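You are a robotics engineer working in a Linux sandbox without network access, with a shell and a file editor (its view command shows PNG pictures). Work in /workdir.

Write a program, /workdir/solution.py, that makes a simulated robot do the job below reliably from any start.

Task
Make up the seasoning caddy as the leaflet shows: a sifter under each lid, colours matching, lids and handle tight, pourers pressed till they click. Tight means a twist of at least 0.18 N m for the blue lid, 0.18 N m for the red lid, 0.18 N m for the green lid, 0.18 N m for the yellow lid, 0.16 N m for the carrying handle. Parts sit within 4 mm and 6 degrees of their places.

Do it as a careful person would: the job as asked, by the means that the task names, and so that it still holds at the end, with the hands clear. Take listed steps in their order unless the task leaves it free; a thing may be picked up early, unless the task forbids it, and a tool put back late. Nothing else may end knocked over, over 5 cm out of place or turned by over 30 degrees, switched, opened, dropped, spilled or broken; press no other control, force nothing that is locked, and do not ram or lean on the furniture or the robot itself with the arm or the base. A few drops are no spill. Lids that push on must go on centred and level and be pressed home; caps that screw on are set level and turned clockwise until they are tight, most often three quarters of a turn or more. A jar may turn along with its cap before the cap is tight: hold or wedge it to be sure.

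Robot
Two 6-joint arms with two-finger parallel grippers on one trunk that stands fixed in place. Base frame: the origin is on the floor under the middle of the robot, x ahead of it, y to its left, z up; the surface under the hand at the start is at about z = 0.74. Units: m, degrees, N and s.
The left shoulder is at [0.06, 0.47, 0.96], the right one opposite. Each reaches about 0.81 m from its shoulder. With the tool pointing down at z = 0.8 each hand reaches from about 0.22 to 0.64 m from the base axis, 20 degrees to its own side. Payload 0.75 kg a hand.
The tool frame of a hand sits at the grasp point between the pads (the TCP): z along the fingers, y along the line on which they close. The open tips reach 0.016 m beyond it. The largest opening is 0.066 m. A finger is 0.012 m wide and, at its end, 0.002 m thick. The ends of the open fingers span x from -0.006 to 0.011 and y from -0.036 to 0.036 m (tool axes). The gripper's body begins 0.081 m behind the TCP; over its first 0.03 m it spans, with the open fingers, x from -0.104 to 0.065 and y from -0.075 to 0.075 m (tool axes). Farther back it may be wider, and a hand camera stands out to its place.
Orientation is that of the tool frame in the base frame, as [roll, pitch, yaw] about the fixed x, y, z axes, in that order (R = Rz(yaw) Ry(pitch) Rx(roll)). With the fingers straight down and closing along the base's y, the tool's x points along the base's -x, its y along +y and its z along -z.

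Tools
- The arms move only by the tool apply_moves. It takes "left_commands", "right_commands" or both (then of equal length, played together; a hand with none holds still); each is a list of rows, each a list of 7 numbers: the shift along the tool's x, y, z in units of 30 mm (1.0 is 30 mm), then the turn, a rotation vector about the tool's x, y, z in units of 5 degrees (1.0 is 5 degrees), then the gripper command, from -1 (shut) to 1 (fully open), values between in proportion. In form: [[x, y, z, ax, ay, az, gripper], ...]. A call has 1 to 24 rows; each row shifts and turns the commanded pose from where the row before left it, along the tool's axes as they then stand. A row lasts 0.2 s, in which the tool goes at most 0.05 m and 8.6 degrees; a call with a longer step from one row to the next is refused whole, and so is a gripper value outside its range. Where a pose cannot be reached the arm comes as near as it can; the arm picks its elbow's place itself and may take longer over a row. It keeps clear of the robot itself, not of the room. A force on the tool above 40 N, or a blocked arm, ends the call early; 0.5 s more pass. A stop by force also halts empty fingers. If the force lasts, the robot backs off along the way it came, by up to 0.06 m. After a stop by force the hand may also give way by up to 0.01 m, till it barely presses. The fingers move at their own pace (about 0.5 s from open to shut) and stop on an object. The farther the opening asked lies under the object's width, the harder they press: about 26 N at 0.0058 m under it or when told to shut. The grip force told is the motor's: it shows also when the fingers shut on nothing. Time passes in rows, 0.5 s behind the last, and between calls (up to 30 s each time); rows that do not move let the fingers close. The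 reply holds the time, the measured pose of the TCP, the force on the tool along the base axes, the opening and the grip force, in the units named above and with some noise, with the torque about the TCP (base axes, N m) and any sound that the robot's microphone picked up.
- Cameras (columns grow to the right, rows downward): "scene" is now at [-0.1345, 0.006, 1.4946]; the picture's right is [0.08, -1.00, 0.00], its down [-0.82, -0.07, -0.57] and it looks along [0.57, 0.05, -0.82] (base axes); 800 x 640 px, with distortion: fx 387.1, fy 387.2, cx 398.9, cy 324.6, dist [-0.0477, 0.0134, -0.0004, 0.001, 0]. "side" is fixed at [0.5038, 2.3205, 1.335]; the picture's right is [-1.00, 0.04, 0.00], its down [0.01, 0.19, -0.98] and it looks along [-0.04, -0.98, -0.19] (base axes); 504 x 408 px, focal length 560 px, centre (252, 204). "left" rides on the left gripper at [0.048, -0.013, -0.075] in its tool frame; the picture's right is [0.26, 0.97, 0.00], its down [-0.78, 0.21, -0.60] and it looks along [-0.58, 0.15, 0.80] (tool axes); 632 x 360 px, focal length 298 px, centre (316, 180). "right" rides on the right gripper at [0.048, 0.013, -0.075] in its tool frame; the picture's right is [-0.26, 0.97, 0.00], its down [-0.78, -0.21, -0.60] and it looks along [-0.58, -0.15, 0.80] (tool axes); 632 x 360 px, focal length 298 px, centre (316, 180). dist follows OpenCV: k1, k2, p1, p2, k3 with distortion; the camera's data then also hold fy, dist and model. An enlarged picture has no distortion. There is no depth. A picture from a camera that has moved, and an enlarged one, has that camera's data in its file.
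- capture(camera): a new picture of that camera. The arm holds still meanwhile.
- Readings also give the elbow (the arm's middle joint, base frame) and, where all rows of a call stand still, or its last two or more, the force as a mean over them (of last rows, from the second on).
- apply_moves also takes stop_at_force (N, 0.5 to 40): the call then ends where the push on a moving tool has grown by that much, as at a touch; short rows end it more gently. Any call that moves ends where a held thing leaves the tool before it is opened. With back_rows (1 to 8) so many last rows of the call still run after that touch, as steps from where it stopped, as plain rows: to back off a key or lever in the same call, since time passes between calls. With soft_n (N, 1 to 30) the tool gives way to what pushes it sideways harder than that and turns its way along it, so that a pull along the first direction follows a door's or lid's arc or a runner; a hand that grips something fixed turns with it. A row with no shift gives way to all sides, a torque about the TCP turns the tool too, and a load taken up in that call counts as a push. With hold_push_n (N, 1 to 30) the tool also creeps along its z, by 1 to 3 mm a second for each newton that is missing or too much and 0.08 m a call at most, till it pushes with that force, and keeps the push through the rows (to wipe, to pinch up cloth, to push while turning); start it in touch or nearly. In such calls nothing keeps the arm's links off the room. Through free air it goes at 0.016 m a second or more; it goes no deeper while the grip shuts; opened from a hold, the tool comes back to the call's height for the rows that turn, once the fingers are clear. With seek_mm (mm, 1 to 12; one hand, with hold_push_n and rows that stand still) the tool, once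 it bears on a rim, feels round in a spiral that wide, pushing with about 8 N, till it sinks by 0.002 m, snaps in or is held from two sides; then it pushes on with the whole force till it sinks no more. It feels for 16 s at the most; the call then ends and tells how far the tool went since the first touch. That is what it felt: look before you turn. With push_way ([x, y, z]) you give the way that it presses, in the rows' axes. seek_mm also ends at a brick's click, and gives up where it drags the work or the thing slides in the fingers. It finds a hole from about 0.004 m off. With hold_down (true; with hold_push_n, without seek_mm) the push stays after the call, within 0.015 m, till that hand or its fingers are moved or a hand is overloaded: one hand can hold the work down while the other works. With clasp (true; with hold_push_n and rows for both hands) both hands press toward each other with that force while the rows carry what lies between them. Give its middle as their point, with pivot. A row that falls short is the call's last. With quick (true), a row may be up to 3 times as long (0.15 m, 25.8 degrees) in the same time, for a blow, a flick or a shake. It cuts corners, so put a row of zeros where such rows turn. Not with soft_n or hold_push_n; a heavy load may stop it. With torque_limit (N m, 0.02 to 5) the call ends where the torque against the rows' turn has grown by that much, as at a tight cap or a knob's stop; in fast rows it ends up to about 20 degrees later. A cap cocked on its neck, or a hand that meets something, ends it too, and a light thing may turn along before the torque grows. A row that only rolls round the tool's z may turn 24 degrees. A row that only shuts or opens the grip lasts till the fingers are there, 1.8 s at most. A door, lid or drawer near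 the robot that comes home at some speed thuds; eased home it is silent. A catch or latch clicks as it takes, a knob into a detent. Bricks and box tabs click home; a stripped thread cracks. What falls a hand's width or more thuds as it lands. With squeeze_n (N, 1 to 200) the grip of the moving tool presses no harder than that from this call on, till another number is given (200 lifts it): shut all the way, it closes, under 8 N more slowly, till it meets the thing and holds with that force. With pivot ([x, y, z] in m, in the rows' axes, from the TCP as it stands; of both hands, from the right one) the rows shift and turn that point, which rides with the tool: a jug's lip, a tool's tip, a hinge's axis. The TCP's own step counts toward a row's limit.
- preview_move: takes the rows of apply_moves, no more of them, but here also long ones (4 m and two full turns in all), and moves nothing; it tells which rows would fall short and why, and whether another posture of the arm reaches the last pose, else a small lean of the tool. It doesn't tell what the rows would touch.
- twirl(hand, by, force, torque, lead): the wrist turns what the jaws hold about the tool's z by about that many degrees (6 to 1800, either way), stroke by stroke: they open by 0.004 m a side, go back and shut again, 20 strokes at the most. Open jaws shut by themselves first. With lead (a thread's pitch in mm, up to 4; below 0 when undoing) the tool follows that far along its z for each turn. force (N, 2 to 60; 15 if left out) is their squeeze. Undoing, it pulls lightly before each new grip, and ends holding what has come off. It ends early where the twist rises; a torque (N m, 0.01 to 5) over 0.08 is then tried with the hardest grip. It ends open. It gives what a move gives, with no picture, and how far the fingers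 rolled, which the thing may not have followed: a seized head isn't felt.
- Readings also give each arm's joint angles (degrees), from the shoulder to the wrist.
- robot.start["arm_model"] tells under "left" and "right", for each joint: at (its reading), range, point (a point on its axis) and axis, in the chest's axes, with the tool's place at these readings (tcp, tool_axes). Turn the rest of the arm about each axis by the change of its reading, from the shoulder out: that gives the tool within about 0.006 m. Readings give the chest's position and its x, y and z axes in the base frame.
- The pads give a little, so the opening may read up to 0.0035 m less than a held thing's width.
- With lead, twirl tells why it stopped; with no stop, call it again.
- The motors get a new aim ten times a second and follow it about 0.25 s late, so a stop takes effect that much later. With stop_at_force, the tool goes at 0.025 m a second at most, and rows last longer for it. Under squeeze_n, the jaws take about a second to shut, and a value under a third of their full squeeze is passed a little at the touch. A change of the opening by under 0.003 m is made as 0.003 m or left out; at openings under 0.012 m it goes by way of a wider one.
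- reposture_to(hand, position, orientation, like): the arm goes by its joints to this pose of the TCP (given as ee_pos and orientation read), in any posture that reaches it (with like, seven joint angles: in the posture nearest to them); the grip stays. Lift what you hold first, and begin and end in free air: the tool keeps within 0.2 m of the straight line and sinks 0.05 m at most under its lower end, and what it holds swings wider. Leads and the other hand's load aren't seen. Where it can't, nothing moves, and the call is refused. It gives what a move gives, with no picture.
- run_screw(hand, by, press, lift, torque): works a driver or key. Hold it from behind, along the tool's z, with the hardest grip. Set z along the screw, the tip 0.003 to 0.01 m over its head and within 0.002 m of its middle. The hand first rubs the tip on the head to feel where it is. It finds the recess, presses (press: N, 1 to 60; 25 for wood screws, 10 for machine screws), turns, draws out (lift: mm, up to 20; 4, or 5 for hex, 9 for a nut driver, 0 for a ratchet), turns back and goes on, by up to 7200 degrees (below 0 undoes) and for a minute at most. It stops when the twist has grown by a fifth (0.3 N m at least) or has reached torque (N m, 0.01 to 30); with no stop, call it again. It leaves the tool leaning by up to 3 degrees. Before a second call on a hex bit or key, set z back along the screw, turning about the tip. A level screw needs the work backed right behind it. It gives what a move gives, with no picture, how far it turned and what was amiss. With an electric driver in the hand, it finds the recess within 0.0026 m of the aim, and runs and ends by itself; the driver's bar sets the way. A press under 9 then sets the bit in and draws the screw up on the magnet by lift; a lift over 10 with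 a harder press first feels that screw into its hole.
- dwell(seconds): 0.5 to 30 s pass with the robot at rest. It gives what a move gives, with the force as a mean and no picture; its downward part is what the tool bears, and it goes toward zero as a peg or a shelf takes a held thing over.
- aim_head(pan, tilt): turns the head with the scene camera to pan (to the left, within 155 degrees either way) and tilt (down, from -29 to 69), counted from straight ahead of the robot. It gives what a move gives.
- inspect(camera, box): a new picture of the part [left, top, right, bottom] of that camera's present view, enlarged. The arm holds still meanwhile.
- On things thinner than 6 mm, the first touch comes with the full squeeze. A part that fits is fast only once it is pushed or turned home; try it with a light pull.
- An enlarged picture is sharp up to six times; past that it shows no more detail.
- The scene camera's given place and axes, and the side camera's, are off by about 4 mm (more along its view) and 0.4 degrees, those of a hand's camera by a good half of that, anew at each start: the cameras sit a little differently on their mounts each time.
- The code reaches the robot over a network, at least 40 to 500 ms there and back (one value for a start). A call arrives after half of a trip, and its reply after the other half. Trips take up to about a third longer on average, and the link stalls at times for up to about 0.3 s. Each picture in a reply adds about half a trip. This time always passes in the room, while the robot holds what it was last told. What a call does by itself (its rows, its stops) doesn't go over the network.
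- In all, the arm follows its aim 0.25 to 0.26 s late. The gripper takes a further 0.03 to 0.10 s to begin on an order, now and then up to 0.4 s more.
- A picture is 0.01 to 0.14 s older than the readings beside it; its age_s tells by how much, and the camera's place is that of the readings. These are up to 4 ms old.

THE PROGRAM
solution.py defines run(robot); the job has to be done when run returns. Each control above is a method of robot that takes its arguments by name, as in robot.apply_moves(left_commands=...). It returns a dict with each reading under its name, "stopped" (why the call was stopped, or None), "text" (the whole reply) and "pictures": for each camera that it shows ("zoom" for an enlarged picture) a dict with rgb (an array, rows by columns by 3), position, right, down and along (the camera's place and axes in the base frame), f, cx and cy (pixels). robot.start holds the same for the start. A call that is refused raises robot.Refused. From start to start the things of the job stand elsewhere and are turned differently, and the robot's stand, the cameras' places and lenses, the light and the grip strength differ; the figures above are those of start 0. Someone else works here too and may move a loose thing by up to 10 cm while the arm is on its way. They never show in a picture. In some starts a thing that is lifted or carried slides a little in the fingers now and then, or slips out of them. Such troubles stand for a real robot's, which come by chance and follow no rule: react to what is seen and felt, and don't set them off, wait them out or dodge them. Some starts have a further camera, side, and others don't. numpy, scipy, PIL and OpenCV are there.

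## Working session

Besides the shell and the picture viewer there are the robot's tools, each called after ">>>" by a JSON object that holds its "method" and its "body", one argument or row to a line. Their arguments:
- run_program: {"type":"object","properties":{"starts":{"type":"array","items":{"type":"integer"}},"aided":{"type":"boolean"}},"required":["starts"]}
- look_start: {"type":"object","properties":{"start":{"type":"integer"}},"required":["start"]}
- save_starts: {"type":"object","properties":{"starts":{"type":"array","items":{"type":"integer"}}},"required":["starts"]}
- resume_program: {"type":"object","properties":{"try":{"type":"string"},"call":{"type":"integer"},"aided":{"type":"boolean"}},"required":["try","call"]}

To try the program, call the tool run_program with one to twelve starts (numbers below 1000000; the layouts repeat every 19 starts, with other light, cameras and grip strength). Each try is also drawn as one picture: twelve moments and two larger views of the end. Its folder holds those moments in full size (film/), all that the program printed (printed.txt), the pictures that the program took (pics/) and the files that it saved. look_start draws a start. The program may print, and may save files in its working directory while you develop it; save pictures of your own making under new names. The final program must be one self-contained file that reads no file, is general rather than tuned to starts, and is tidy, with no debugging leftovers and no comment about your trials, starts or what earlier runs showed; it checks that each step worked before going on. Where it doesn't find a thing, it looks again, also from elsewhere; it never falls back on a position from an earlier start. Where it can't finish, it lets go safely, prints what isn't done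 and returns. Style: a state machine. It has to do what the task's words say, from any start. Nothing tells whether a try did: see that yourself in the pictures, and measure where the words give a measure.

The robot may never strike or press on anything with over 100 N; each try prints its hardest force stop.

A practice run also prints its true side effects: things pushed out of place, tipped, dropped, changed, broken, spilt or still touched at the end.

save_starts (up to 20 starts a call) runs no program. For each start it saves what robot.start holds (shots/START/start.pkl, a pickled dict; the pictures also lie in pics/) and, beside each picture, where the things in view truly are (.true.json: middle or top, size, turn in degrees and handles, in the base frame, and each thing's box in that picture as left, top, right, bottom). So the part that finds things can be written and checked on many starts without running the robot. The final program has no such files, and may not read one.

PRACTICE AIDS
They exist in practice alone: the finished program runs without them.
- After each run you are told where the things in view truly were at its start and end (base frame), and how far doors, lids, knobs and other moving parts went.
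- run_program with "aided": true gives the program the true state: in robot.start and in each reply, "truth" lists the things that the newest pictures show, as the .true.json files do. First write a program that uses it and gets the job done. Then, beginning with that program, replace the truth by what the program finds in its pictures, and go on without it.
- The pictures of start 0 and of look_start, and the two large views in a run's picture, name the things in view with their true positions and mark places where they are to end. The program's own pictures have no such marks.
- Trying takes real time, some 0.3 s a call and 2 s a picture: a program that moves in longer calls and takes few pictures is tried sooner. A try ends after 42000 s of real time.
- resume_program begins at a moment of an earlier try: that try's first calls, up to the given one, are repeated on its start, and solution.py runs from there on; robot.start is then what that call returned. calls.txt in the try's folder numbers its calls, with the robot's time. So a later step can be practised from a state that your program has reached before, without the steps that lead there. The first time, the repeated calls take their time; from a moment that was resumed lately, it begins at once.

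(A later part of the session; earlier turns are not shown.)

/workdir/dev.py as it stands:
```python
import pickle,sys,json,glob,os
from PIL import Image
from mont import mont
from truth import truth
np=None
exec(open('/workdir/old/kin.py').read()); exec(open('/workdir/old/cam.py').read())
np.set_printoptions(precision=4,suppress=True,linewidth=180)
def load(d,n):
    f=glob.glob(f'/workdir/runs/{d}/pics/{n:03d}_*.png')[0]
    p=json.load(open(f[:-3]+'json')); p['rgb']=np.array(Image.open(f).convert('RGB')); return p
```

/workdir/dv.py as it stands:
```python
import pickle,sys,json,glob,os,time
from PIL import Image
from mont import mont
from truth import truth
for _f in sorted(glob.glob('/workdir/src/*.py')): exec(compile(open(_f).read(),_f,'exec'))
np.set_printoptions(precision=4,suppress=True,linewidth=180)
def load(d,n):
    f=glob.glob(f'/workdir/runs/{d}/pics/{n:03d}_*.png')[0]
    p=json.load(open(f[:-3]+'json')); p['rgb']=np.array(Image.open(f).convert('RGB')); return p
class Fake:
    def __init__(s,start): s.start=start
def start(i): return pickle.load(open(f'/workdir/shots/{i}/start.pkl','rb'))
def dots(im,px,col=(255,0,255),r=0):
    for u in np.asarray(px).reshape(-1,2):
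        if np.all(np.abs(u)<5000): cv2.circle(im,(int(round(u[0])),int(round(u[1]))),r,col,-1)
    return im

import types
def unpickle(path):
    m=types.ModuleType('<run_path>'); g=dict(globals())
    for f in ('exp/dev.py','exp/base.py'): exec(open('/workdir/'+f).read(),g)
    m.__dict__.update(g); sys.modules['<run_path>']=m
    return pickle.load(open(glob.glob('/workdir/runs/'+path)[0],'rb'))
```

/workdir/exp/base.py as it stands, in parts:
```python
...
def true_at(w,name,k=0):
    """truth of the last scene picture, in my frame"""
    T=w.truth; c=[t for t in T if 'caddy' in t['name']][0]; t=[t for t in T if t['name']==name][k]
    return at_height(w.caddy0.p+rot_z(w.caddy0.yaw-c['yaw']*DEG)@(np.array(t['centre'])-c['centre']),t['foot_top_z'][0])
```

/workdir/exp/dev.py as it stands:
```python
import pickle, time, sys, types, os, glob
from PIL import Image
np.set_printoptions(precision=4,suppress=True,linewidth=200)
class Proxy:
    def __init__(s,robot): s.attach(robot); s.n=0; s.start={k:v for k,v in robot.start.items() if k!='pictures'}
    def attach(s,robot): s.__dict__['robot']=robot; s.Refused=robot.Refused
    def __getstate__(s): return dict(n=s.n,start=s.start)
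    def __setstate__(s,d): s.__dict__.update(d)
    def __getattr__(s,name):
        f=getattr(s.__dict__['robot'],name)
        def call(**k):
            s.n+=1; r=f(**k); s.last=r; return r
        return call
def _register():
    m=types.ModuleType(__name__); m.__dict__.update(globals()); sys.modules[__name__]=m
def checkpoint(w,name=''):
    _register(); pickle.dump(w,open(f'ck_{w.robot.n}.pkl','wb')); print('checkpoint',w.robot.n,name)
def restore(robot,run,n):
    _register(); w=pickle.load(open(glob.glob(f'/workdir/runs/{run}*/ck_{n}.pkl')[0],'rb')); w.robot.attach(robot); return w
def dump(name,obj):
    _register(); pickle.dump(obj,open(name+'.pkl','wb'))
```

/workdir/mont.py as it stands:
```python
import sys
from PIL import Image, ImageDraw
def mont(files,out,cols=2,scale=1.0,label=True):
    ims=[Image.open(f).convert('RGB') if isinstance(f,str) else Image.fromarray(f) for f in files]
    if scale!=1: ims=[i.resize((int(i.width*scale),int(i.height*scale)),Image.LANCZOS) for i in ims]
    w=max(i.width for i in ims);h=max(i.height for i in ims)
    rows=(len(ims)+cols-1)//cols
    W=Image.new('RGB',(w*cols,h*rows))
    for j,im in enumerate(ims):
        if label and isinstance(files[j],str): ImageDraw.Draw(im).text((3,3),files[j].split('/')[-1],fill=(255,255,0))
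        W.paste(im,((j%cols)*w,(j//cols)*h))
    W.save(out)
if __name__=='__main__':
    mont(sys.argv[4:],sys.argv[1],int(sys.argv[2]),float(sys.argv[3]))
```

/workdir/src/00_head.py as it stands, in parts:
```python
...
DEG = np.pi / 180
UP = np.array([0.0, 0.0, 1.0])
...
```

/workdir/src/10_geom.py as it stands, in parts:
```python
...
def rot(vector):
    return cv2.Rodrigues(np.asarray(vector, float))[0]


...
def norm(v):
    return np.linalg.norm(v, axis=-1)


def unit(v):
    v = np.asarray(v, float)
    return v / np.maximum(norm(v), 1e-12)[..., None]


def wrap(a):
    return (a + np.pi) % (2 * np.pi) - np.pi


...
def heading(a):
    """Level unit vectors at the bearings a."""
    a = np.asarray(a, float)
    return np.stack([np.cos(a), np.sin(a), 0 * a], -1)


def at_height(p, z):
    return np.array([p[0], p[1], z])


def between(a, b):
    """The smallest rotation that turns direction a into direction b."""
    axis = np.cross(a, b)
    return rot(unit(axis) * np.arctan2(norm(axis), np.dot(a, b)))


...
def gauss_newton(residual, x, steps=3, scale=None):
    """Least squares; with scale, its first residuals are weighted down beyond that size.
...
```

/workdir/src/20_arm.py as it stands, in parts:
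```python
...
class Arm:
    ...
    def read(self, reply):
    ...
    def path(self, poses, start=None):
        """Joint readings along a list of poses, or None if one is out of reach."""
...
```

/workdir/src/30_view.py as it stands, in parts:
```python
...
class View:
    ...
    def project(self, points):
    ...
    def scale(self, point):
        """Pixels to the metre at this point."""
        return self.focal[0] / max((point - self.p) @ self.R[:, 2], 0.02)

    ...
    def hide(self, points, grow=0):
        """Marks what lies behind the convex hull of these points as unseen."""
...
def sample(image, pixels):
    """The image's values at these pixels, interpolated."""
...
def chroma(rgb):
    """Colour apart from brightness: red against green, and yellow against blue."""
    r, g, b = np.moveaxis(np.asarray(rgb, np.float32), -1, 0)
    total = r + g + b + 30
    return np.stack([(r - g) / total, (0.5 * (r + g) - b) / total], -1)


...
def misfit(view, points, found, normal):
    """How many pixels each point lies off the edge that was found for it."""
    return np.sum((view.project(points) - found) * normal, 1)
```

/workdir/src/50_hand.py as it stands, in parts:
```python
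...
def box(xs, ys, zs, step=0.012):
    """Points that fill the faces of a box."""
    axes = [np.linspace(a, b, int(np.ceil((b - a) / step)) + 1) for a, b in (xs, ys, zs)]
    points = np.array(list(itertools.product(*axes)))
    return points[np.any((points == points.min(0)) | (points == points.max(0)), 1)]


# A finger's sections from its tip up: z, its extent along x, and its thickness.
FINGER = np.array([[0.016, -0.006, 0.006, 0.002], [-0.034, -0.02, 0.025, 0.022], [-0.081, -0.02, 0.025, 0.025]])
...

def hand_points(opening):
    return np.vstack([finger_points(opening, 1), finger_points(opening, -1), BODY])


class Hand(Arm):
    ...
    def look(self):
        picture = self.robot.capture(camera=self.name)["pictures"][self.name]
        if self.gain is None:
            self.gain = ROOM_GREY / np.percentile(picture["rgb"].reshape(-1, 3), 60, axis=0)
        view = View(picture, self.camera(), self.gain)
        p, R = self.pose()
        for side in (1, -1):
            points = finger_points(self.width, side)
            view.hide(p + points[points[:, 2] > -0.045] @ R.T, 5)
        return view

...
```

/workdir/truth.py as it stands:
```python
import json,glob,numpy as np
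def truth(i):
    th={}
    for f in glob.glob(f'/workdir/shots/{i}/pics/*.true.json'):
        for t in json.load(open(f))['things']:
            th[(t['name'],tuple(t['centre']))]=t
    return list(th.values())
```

```bash
cd /workdir; sed -n '42,45p' runs/014_start0/calls.txt | cut -c1-120; cat > tmp/t.py <<'E'
import sys; sys.path.insert(0,'/workdir')
from dv import *
V=unpickle('014*/views.pkl'); print(list(V))
def sheet(ims,out,cols):
    ims=ims+[ims[0]*0]*(-len(ims)%cols)
    Image.fromarray(np.vstack([np.hstack(ims[k:k+cols]) for k in range(0,len(ims),cols)])).save(out)
def hv(v):
    im=np.clip(v.rgb,0,255).astype(np.uint8).copy(); c,_=cv2.findContours((v.hidden>0).astype(np.uint8),cv2.RETR_LIST,cv2.CHAIN_APPROX_NONE); cv2.drawContours(im,c,-1,(255,0,255),1); return im
sheet([hv(v) for k,v in V.items() if not k.startswith(('z ','tray','hand0','hand1','hand2'))][:15],'tmp/a.png',3)
sheet([hv(v) for k,v in V.items() if not k.startswith(('z ','tray','hand0','hand1','hand2'))][15:],'tmp/b.png',3)
E
python3 tmp/t.py
```

```text
42 90.7 s apply_moves
43 93.1 s apply_moves
44 93.5 s inspect
45 93.9 s inspect
['trayL', 'trayR', 'z pepper jar', 'z salt jar', 'z soy cruet', 'z vinegar cruet', 'z toothpick holder', 'z sifter', 'z yellow lid', 'pepper jar 0', 'pepper jar 1.2', 'chilli jar 0', 'chilli jar 1.2', 'soy cruet 0', 'soy cruet 1.2', 'toothpick holder 0', 'toothpick holder 1.2', 'pourer0 -1.2', 'pourer0 0', 'pourer0 1.2', 'pourer1 -1.2', 'pourer1 0', 'pourer1 1.2', 'sifter 0', 'sifter 1.2', 'yellow lid 0', 'yellow lid 1.2', 'handle -1', 'handle 0', 'handle 1', 'hand0', 'hand1', 'hand2']
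```

View /workdir/tmp/a.png

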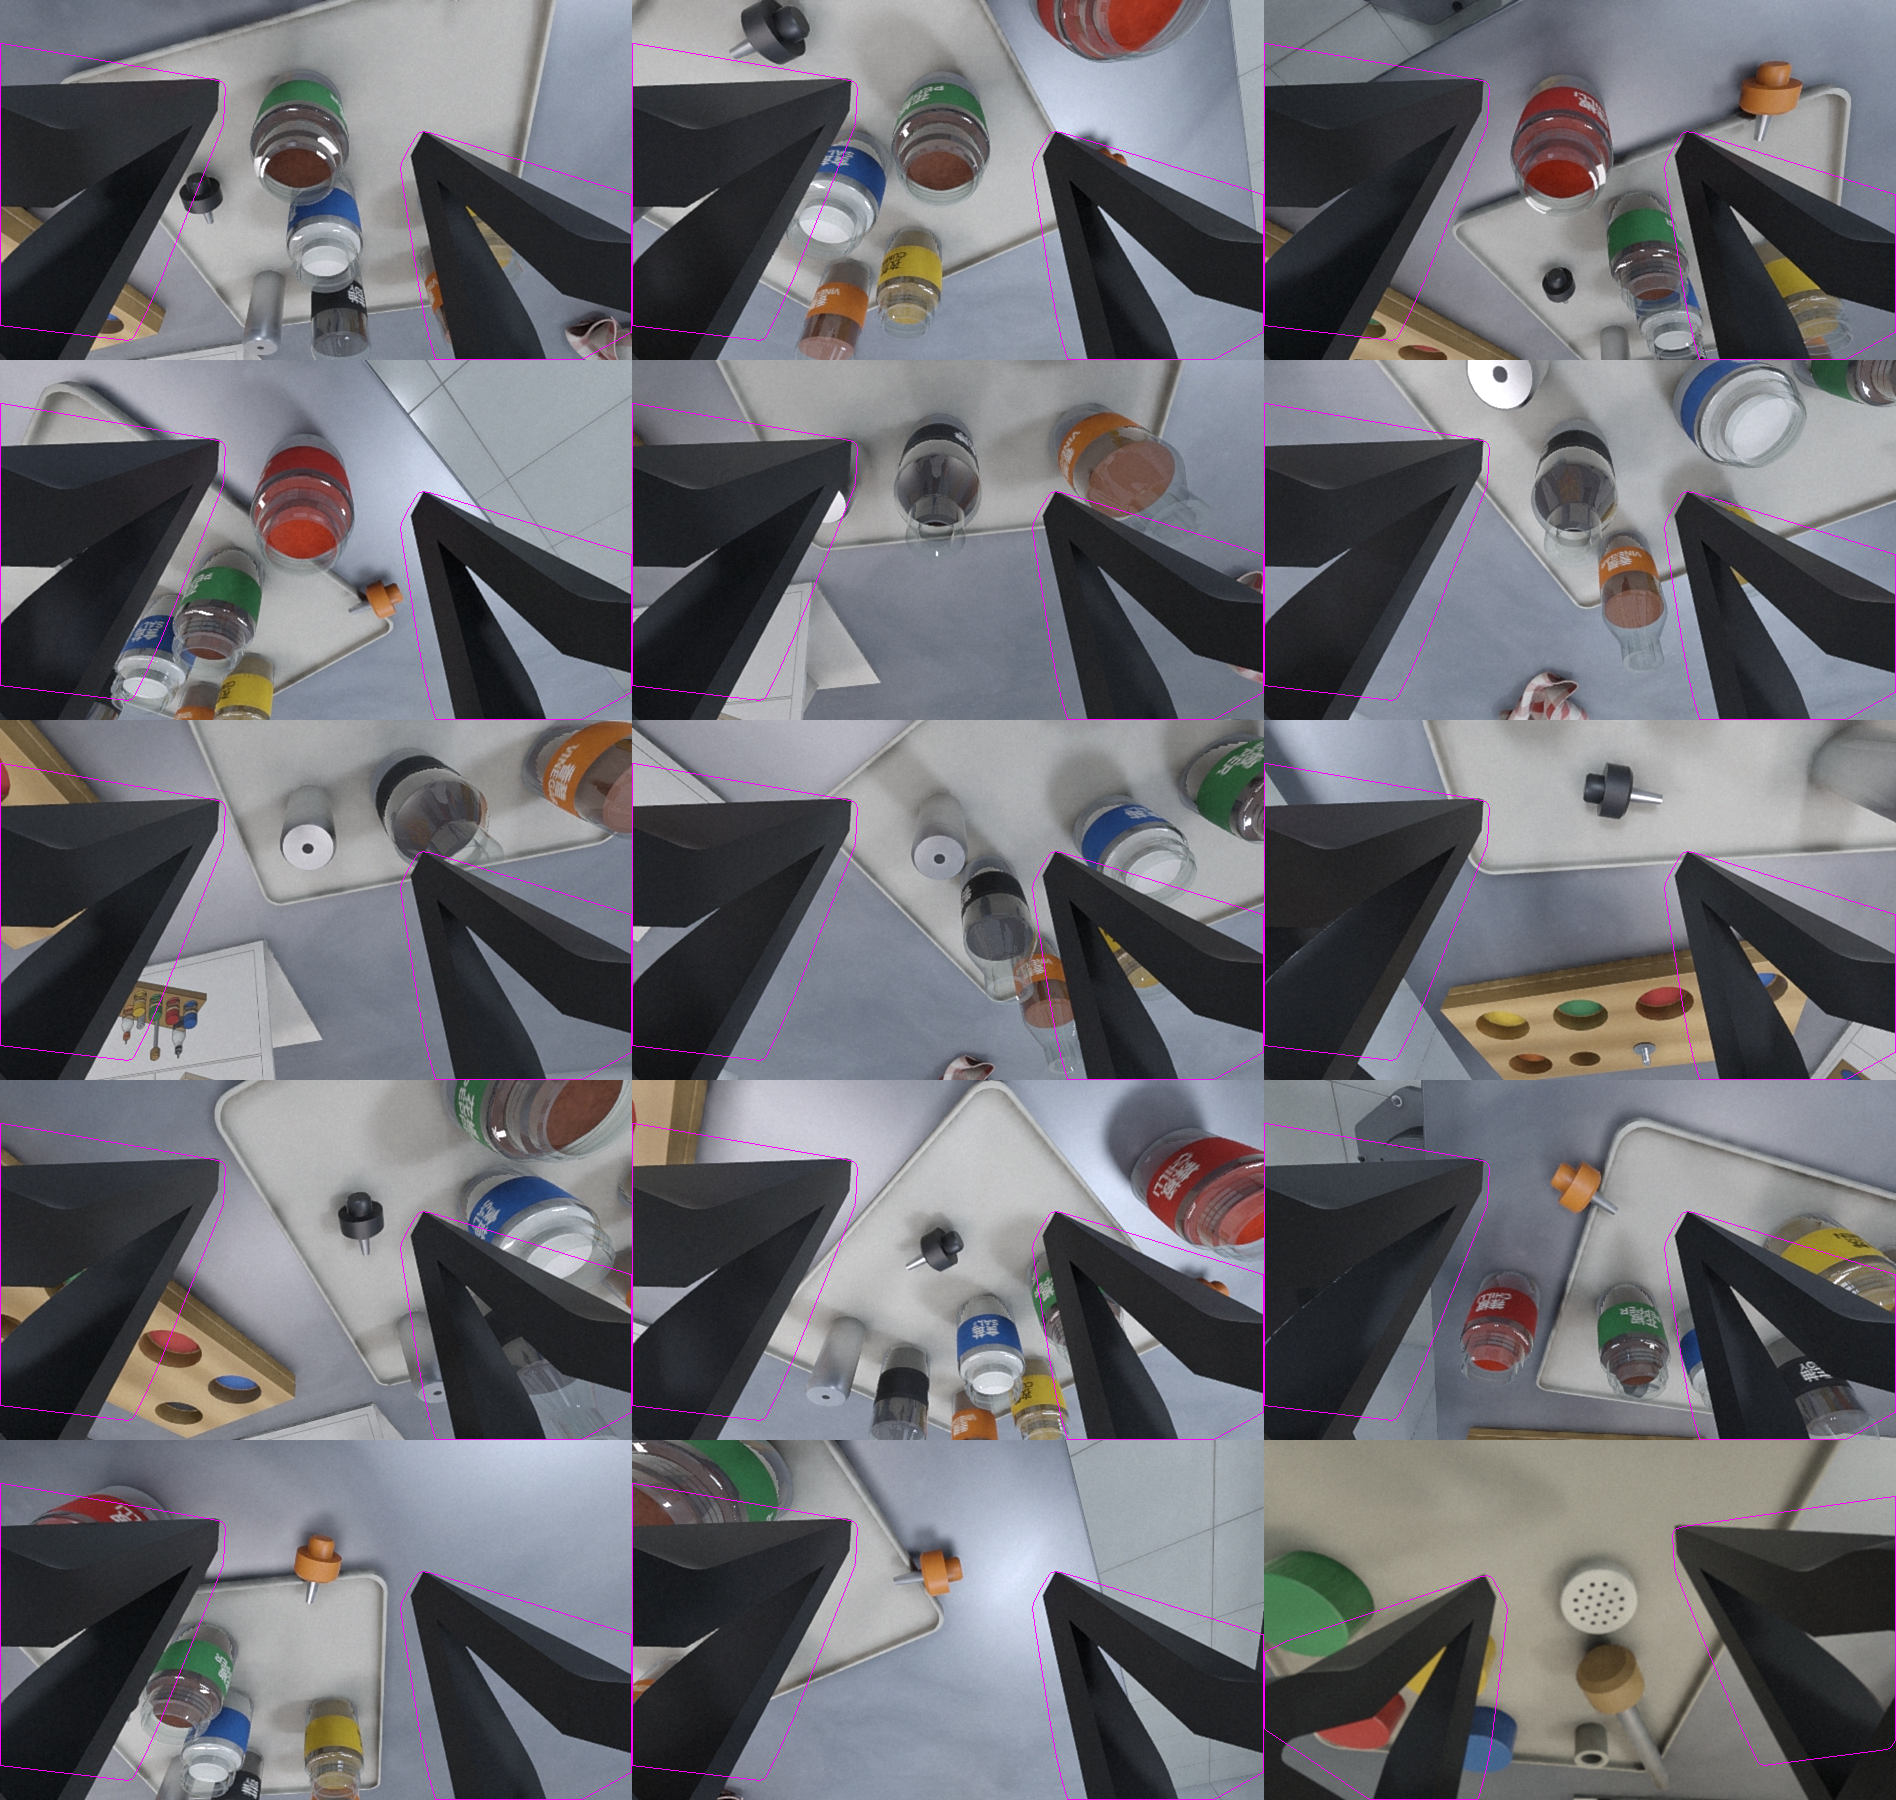

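View /workdir/tmp/b.png

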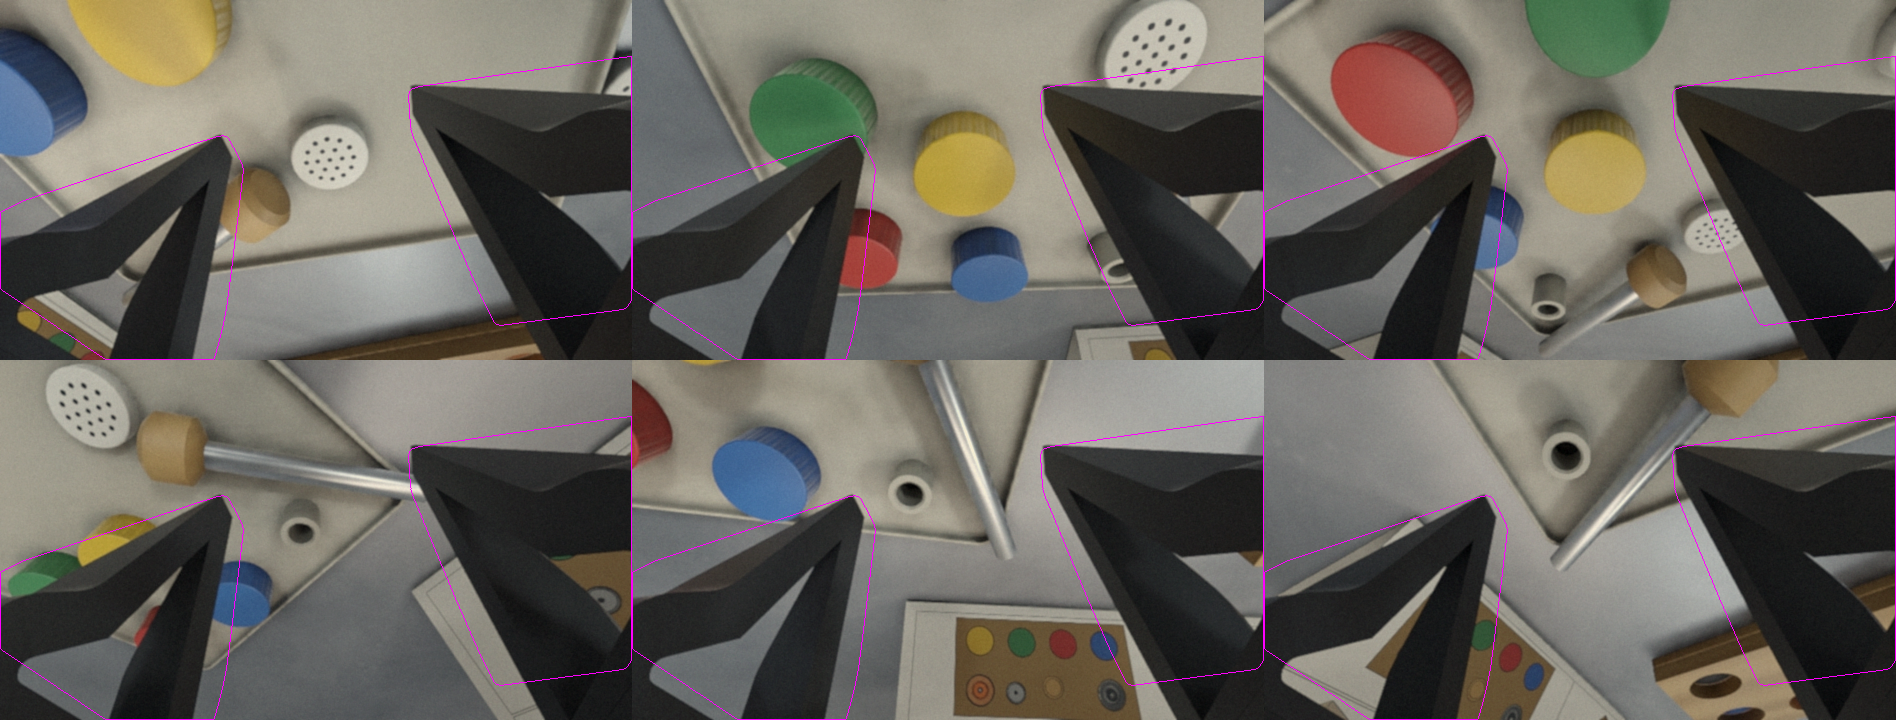

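```bash
cd /workdir; cat >> dv.py <<'E'
def sheet(ims,out='tmp/a.png',cols=3):
    h=max(i.shape[0] for i in ims); w=max(i.shape[1] for i in ims)
    ims=[np.pad(np.clip(i,0,255).astype(np.uint8),((0,h-i.shape[0]),(0,w-i.shape[1]),(0,0))) for i in ims]
    ims=ims+[ims[0]*0]*(-len(ims)%cols)
    Image.fromarray(np.vstack([np.hstack(ims[k:k+cols]) for k in range(0,len(ims),cols)])).save(out)
def img(v,k=1): return np.ascontiguousarray(np.clip(v.rgb*k,0,255).astype(np.uint8))
def plane(v,o,u,w,ur,wr,mm=4,k=1,grid=10):
    """resample view on the plane o+a*u+b*w (mm ranges), with a grid"""
    a=np.arange(ur[0],ur[1],1/mm); b=np.arange(wr[1],wr[0],-1/mm)
    P=o+(a[None,:,None]*u+b[:,None,None]*w)*1e-3
    im=np.ascontiguousarray(np.clip(sample(v.rgb,v.project(P))*k,0,255).astype(np.uint8))
    for x in range(-300,300,grid):
        for y in range(-300,300,grid):
            c=(int(round((x-ur[0])*mm)),int(round((wr[1]-y)*mm))); cv2.circle(im,c,2 if x==0 or y==0 else 1,(255,0,255) if (x%50 and y%50) else (0,255,255),-1)
    return im
E
cat > tmp/t.py <<'E'
import sys; sys.path.insert(0,'/workdir')
from dv import *
V=unpickle('014*/views.pkl')
ims=[]
for k in range(3):
    v,p,R,wd=V[f'hand{k}']; d=R.T@unit(p-v.p); print(d)
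    if abs(d[1])>abs(d[0]): ims.append(plane(v,p,R[:,0],-R[:,2],(-115,85),(-25,180),3,1.8))
    else: ims.append(plane(v,p,R[:,1],-R[:,2],(-100,100),(-25,180),3,1.8))
sheet(ims)
E
python3 tmp/t.py
```

```text
[ 0.6967 -0.6026  0.3892]
[-0.935  -0.222   0.2765]
[-0.2218  0.9342  0.2794]
```

View /workdir/tmp/a.png

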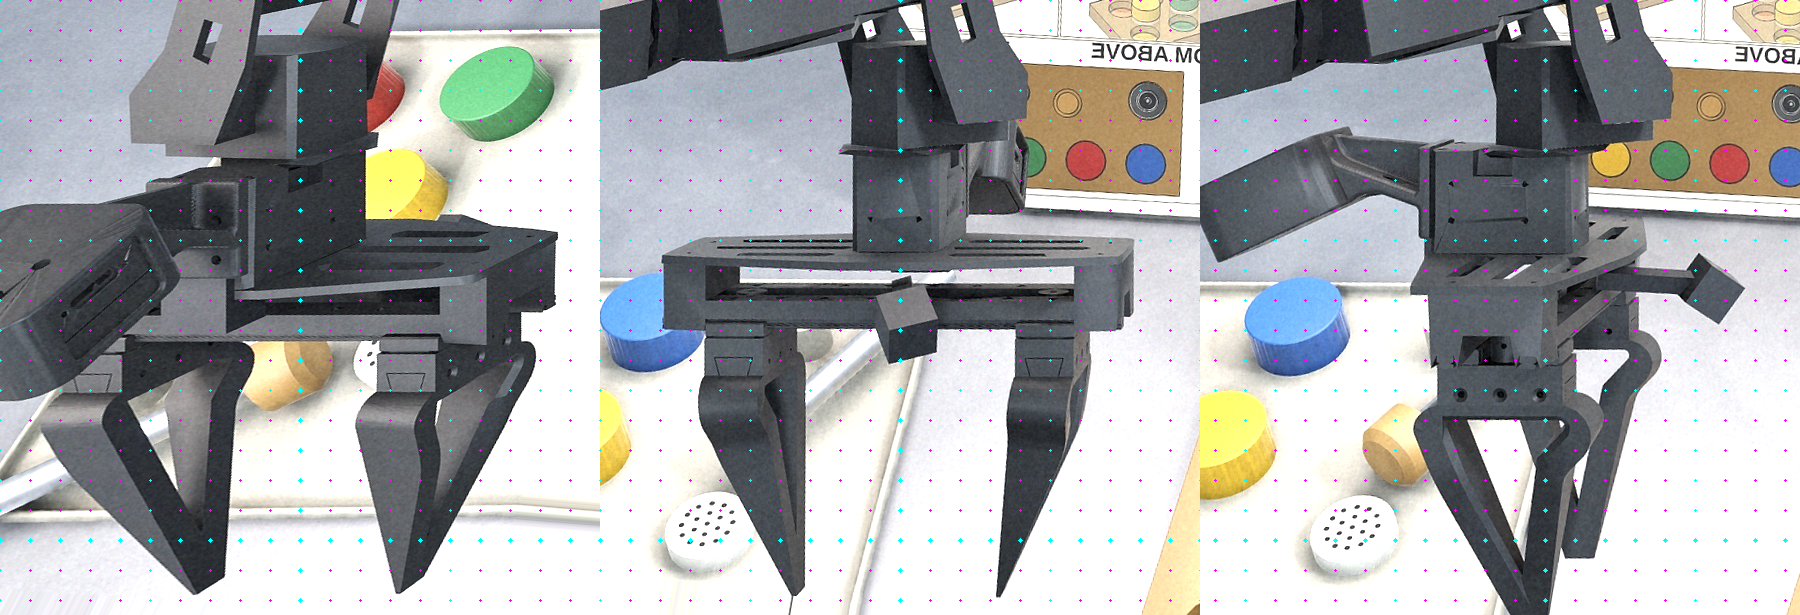

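```bash
cd /workdir; cat > tmp/t.py <<'E'
import sys; sys.path.insert(0,'/workdir')
from dv import *
V=unpickle('014*/views.pkl'); w=unpickle('014*/ck_43.pkl'); M=sys.modules['<run_path>']
ims=[]
for n in ('pepper jar','salt jar','soy cruet','vinegar cruet'):
    v=V['z '+n]; p=M.true_at(w,n); u=np.cross(unit(at_height(p-v.p,0)),UP); print(n,p,unit(p-v.p))
    ims.append(plane(v,p,u,UP,(-32,32),(-22,122),7,1.3,5))
sheet(ims,cols=4)
ims=[]
for n in ('toothpick holder','sifter','yellow lid'):
    v=V['z '+n]; p=M.true_at(w,n); u=np.cross(unit(at_height(p-v.p,0)),UP); print(n,p,unit(p-v.p))
    ims.append(plane(v,p,u,UP,(-32,32),(-25,78),7,1.3,5))
sheet(ims,'tmp/b.png',cols=3)
E
python3 tmp/t.py
```

```text
pepper jar [0.3931 0.2897 0.744 ] [ 0.547   0.2928 -0.7842]
salt jar [0.4611 0.2856 0.744 ] [ 0.5944  0.2777 -0.7547]
soy cruet [0.5501 0.2764 0.744 ] [ 0.649   0.255  -0.7168]
vinegar cruet [0.5563 0.3704 0.744 ] [ 0.6357  0.3342 -0.6958]
toothpick holder [0.55   0.2134 0.744 ] [ 0.6579  0.1979 -0.7267]
sifter [ 0.4621 -0.2964  0.744 ] [ 0.5905 -0.3016 -0.7486]
yellow lid [ 0.5089 -0.3725  0.744 ] [ 0.6051 -0.3581 -0.7111]
```

View /workdir/tmp/a.png

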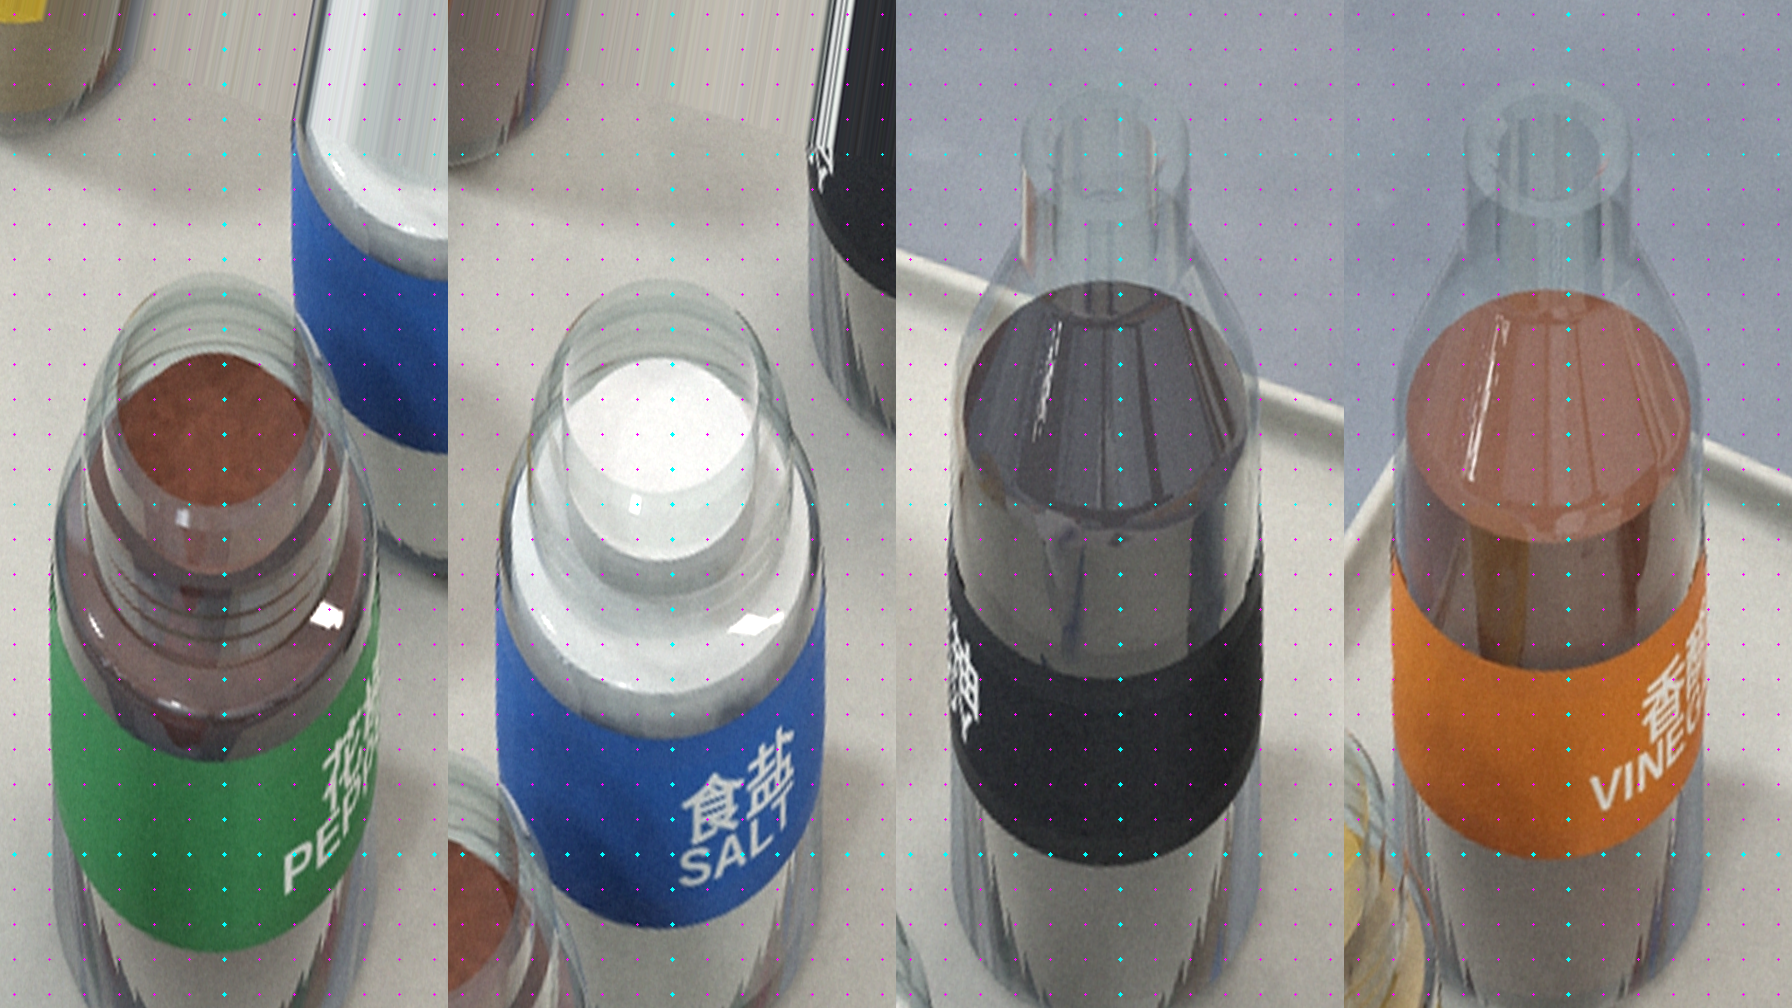

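View /workdir/tmp/b.png

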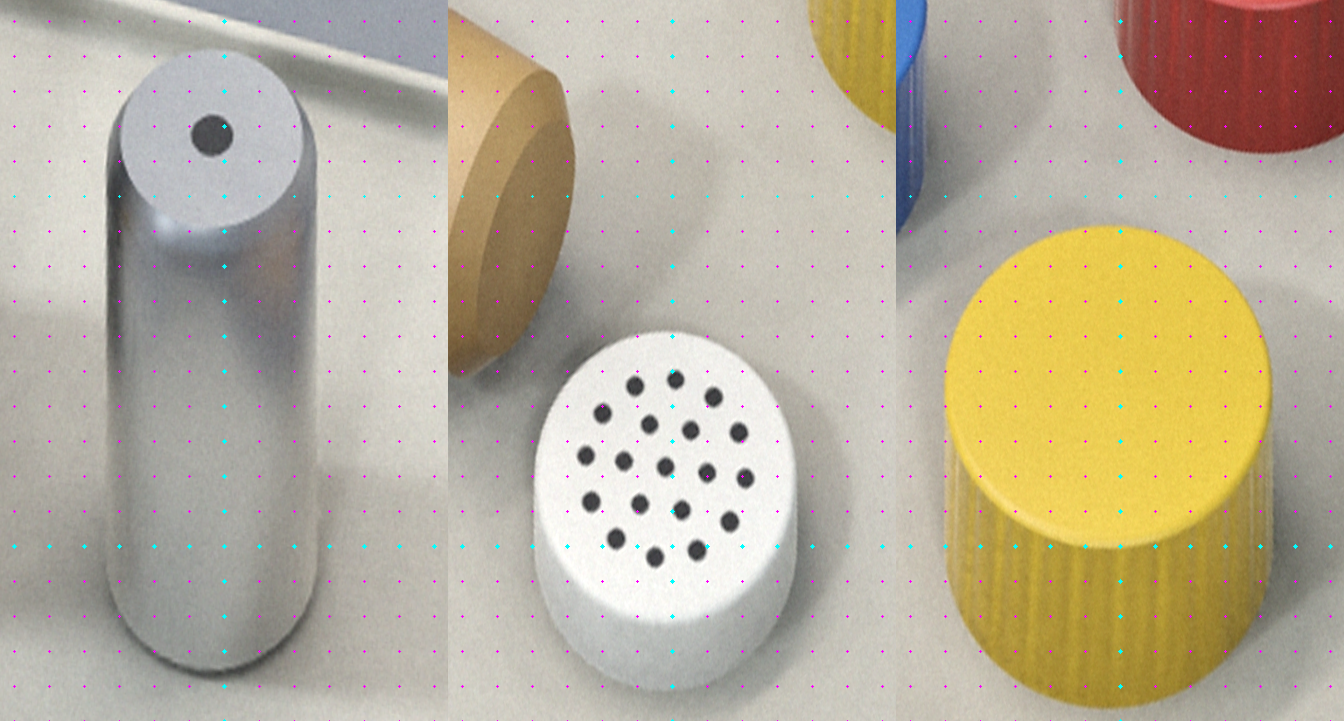

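```bash
cd /workdir; python3 - <<'E'
s=open('src/50_hand.py').read()
a=s.index("# A finger's sections"); b=s.index("def hand_points")
s=s[:a]+'''TIP = 0.016
FINGER_X = 0.0025
# A finger's sections from its tip up: height over the tip, half its width, and its thickness.
FINGER = np.array([[0.0, 0.0052, 0.002], [0.052, 0.0215, 0.019], [0.063, 0.031, 0.023], [0.095, 0.024, 0.023]])
BODY = np.vstack([box((-0.036, 0.036), (-0.076, 0.076), (-0.104, -0.077)),
                  box((-0.03, 0.03), (-0.03, 0.03), (-0.23, -0.104)),
                  box((-0.118, -0.03), (-0.028, 0.028), (-0.14, -0.088)),
                  box((0.036, 0.067), (-0.027, 0.027), (-0.097, -0.071))])


def finger_points(opening, side):
    """Points on the edges and faces of one finger, in the tool frame."""
    heights = np.r_[np.arange(0, 0.03, 0.003), np.arange(0.03, FINGER[-1, 0], 0.008)]
    half, thick = (np.interp(heights, FINGER[:, 0], FINGER[:, k]) for k in (1, 2))
    return np.vstack([np.stack([FINGER_X + x * half, side * (opening / 2 + y * thick), TIP - heights], 1)
                      for x in (-1, 0, 1) for y in (0, 1)])


'''+s[b:]
s=s.replace("view.hide(p + points[points[:, 2] > -0.045] @ R.T, 5)","view.hide(p + points[points[:, 2] > -0.03] @ R.T, 4)\n            view.hide(p + points[(points[:, 2] < -0.02) & (points[:, 2] > -0.06)] @ R.T, 4)")
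open('src/50_hand.py','w').write(s)
E
cat > src/45_parts.py <<'E'


# ---------------------------------------------------------------- parts

PAINT = {"blue": (55, 95, 170), "red": (180, 55, 50), "green": (65, 135, 80), "yellow": (210, 175, 55),
         "orange": (200, 110, 45), "wood": (175, 140, 90)}


def likeness(rgb, colour):
    """How much these pixels look like a colour, from 0 to 1."""
    tint, light = chroma(rgb), np.mean(rgb, -1)
    if colour in PAINT:
        own = chroma(PAINT[colour])
        along, across = tint @ unit(own), tint @ unit(own[::-1] * [1, -1])
        strength = np.clip((along / norm(own) - 0.3) / 0.3, 0, 1)
        return np.float32(strength * np.exp(-0.5 * (np.arctan2(across, along) / (13 * DEG)) ** 4))
    grey = np.clip((0.1 - norm(tint)) / 0.04, 0, 1)
    return np.float32(grey * np.clip((95 - light) / 30, 0, 1) if colour == "black" else grey)


# Each kind of part is a stack of cylinders (radius, from, to), counted from its foot: all of it, and the
# pieces that a camera makes out, with their colour (None: the part's own) and whether their ends are shut.
BULK = {
    "jar": [(0.0233, 0, 0.052), (0.0185, 0.052, 0.07)],
    "cruet": [(0.0223, 0, 0.076), (0.017, 0.076, 0.086), (0.012, 0.086, 0.104)],
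    "holder": [(0.015, 0, 0.061)],
    "sifter": [(0.019, 0, 0.01)],
    "lid": [(0.0235, 0, 0.023)],
    "pourer": [(0.007, 0, 0.01), (0.0125, 0.01, 0.021), (0.0035, 0.021, 0.04)],
    "handle": [(0.006, 0, 0.125), (0.016, 0.125, 0.15)],
}
LOOKS = {
    "jar": [(0.0233, 0.0152, 0.0425, None, False)],
    "cruet": [(0.0223, 0.021, 0.048, None, False)],
    "holder": [(0.015, 0, 0.057, "steel", False), (0.013, 0.06, 0.06, "steel", True), (0.003, 0.0605, 0.0605, "black", True)],
    "sifter": [(0.0188, 0, 0.01, "white", True)],
    "lid": [(0.0233, 0, 0.023, None, True)],
    "pourer": [(0.007, 0, 0.01, None, True), (0.0125, 0.01, 0.021, None, True), (0.003, 0.023, 0.038, "steel", False)],
    "handle": [(0.006, 0, 0.125, "steel", True), (0.016, 0.129, 0.146, "wood", True)],
}


class Part:
    """A turned part: where the middle of its foot is, and its axis from there to its top."""

    def __init__(self, kind, colour, p=(0, 0, 0), axis=UP):
        self.kind, self.colour = kind, colour
        self.p, self.axis = np.array(p, float), unit(axis)
        self.height = BULK[kind][-1][2]

    def __str__(self):
        return self.kind if self.colour in ("steel", "white", "wood") else f"{self.colour} {self.kind}"

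    def at(self, height):
        return self.p + height * self.axis

    def posed(self, p, axis=UP):
        return Part(self.kind, self.colour, p, axis)

    def distance(self, points, pieces=None):
        """How far points lie outside the part."""
        d = points - self.p
        z = d @ self.axis
        r = np.sqrt(np.maximum(np.sum(d * d, -1) - z * z, 0))
        gaps = [np.stack([r - radius, np.maximum(low - z, z - high)]) for radius, low, high, *_ in pieces or BULK[self.kind]]
        return np.min([np.hypot(*np.maximum(g, 0)) + np.minimum(g.max(0), 0) for g in gaps], 0)

    def hull(self, count=12):
        """Points round the rims of all its pieces."""
        ring = heading(np.arange(count) * 2 * np.pi / count) @ between(UP, self.axis).T
        return np.vstack([self.at(z) + radius * ring for radius, *ends in BULK[self.kind] for z in ends])

    def edges(self, eye):
        """The edges that an eye sees, as a list of (points, way into the piece, way along the edge, colour)."""
        sight = eye - self.p
        height = sight @ self.axis
        u = unit(sight - height * self.axis)
        v = np.cross(self.axis, u)
        groups = []
        for radius, low, high, colour, shut in LOOKS[self.kind]:
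            limb = np.arccos(min(1.0, radius / np.sqrt(max(sight @ sight - height ** 2, 1e-8))))
            angles = wrap(np.linspace(0, 2 * np.pi, int(16 + 1500 * radius), endpoint=False))
            out = np.outer(np.cos(angles), u) + np.outer(np.sin(angles), v)
            near = np.abs(angles) < limb - 0.1
            rows = []
            for z, way in ((low, -1), (high, 1)):
                if shut and way * (height - z) > 0:
                    rows += [(self.at(z) + radius * o, -o, np.cross(self.axis, o)) for o in out[~near | (low == high)]]
                elif high > low:
                    rows += [(self.at(z) + radius * o, -way * self.axis, np.cross(self.axis, o)) for o in out[near]]
            for o in (np.cos(limb) * u + np.sin(limb) * v, np.cos(limb) * u - np.sin(limb) * v):
                rows += [(self.at(z) + radius * o, -o, self.axis) for z in np.arange(low + 0.001, high, 0.0025)]
            if rows:
                points, inward, along = np.array(rows).transpose(1, 0, 2)
                others = [piece for piece in LOOKS[self.kind] if piece[:3] != (radius, low, high) and piece[2] > piece[1]]
                rays = points[:, None] + unit(eye - points)[:, None] * np.arange(0, 0.05, 0.001)[:, None]
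                clear = self.distance(rays, others).min(1) > 0.0004 if others else np.ones(len(points), bool)
                groups.append((points[clear], inward[clear], along[clear], colour or self.colour))
        return [group for group in groups if len(group[0])]

    def trace(self, view, reach):
        """Its edge points that a view shows, with the pixels and normals found, and how many were in sight."""
        results, seen = [], 0
        for points, inward, along, colour in self.edges(view.p):
            def rate(inner, outer):
                if colour == "white":
                    return likeness(inner, colour) * (np.min(inner, -1) > np.min(outer, -1))
                if colour == "steel":
                    return likeness(inner, colour)
                return likeness(inner, colour) * (1.15 - likeness(outer, colour))
            found, normal, good, in_sight = trace(view, points, inward, along, reach, rate, 2.5)
            results.append((points[good], found[good], normal[good]))
            seen += in_sight.sum()
        return (*(np.concatenate(column) for column in zip(*results)), seen)


def fit_part(views, part, shift, lean, reaches=(0.004, 0.003, 0.002, 0.001, 0.001)):
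    """Fits a part's pose to its edges in some views.

    The columns of shift and lean span how far its middle is expected to be off and turned.
    Returns the part as fitted, the share of its edges in sight that fit, and their number.
    """
    shift, lean = np.asarray(shift, float), np.asarray(lean, float)
    middle, first = part.at(part.height / 2), part

    def moved(x):
        axis = rot(lean @ x[3:]) @ first.axis
        return first.posed(middle + shift @ x[:3] - axis * first.height / 2, axis)

    x = np.zeros(6)
    for reach in reaches:
        pixels = [max(2.0, reach * view.scale(middle)) for view in views]
        traces = [part.trace(view, size) for view, size in zip(views, pixels)]
        traced = part

        def residual(x):
            now = moved(x)
            turn = between(traced.axis, now.axis)
            return np.concatenate([misfit(view, now.p + (t[0] - traced.p) @ turn.T, *t[1:3]) * min(1.0, 3 / size)
                                   for view, t, size in zip(views, traces, pixels)]), x
        x = gauss_newton(residual, x, 2, 0.6)[0]
        part = moved(x)
    count = int(np.sum(np.abs(residual(x)[0]) < 1.2))
    return part, count / max(sum(t[3] for t in traces), 30), count
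E
cat >> dv.py <<'E'
def overlay(v,part,half=None,size=360,reach=3):
    c=v.project(part.at(part.height/2)); half=half or int(v.scale(part.p)*max(.045,part.height*.62)); k=size/(2*half)
    M=np.array([[k,0,size/2-k*c[0]],[0,k,size/2-k*c[1]]]); im=cv2.warpAffine(img(v),M,(size,size),flags=cv2.INTER_CUBIC)
    T=lambda px: px*k+M[:,2]
    for g in part.edges(v.p): dots(im,T(v.project(g[0])),(0,255,255),1)
    dots(im,T(part.trace(v,reach)[1]),(255,0,255),1)
    return im
E
cat > tmp/t.py <<'E'
import sys; sys.path.insert(0,'/workdir')
from dv import *
V=unpickle('014*/views.pkl'); w=unpickle('014*/ck_43.pkl'); M=sys.modules['<run_path>']
ims=[]
for n,kind,col in (('pepper jar','jar','green'),('chilli jar','jar','red'),('soy cruet','cruet','black'),('toothpick holder','holder','steel'),('sifter','sifter','white'),('yellow lid','lid','yellow')):
    p=M.true_at(w,n); vs=[V.get('z '+n,V['trayL']),V[n+' 0'],V[n+' 1.2']]; out=[]
    for v in vs:
        f,sh,cnt=fit_part([v],Part(kind,col,p),np.diag([.005,.005,.005]),np.eye(3)*.001); out.append(f'{((f.p-p)*1e3).round(1)} {sh:.2f} {cnt}'); ims.append(overlay(v,f,size=300))
    f,sh,cnt=fit_part(vs[1:],Part(kind,col,p),np.diag([.005,.005,.005]),np.eye(3)*.001)
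    print(n,*out,'both',((f.p-p)*1e3).round(1),round(sh,2))
sheet(ims,cols=6)
E
python3 tmp/t.py
```

```text
pepper jar [ 0.4  1.9 -1.8] 0.68 46 [-1.3 -1.6 -2.1] 0.60 36 [-2.2  1.6 -0.5] 0.55 33 both [-3.1 -0.2  4.1] 0.51
chilli jar [ 1.4  1.9 -4.3] 0.74 50 [-1.4 -2.4 -1.3] 0.52 31 [-0.9  0.6 -1.1] 0.65 39 both [-2.  -0.6  2.6] 0.48
soy cruet [-1.3  1.7  0.8] 0.65 44 [-2.4  0.7  0.9] 0.53 32 [-1.7  1.8  1.3] 0.62 37 both [-3.1  1.1  3.8] 0.45
toothpick holder [ 0.9  2.2 -3. ] 0.90 121 [-1.9  0.4 -0.7] 0.87 114 [-2.3  1.2  1.2] 0.89 116 both [-2.7  0.8  1.6] 0.87
sifter [ 5.6 -1.7 -5.8] 1.00 52 [ 2.7 -0.4 -2.6] 0.85 44 [ 2.4  0.9 -2. ] 0.73 38 both [ 2.3 -0.  -1. ] 0.66
yellow lid [ 3.4 -0.  -2.1] 0.81 55 [ 1.9 -0.3 -1.4] 0.91 62 [ 2.2  0.2 -1. ] 0.85 58 both [ 2.1  0.  -1.1] 0.85
```

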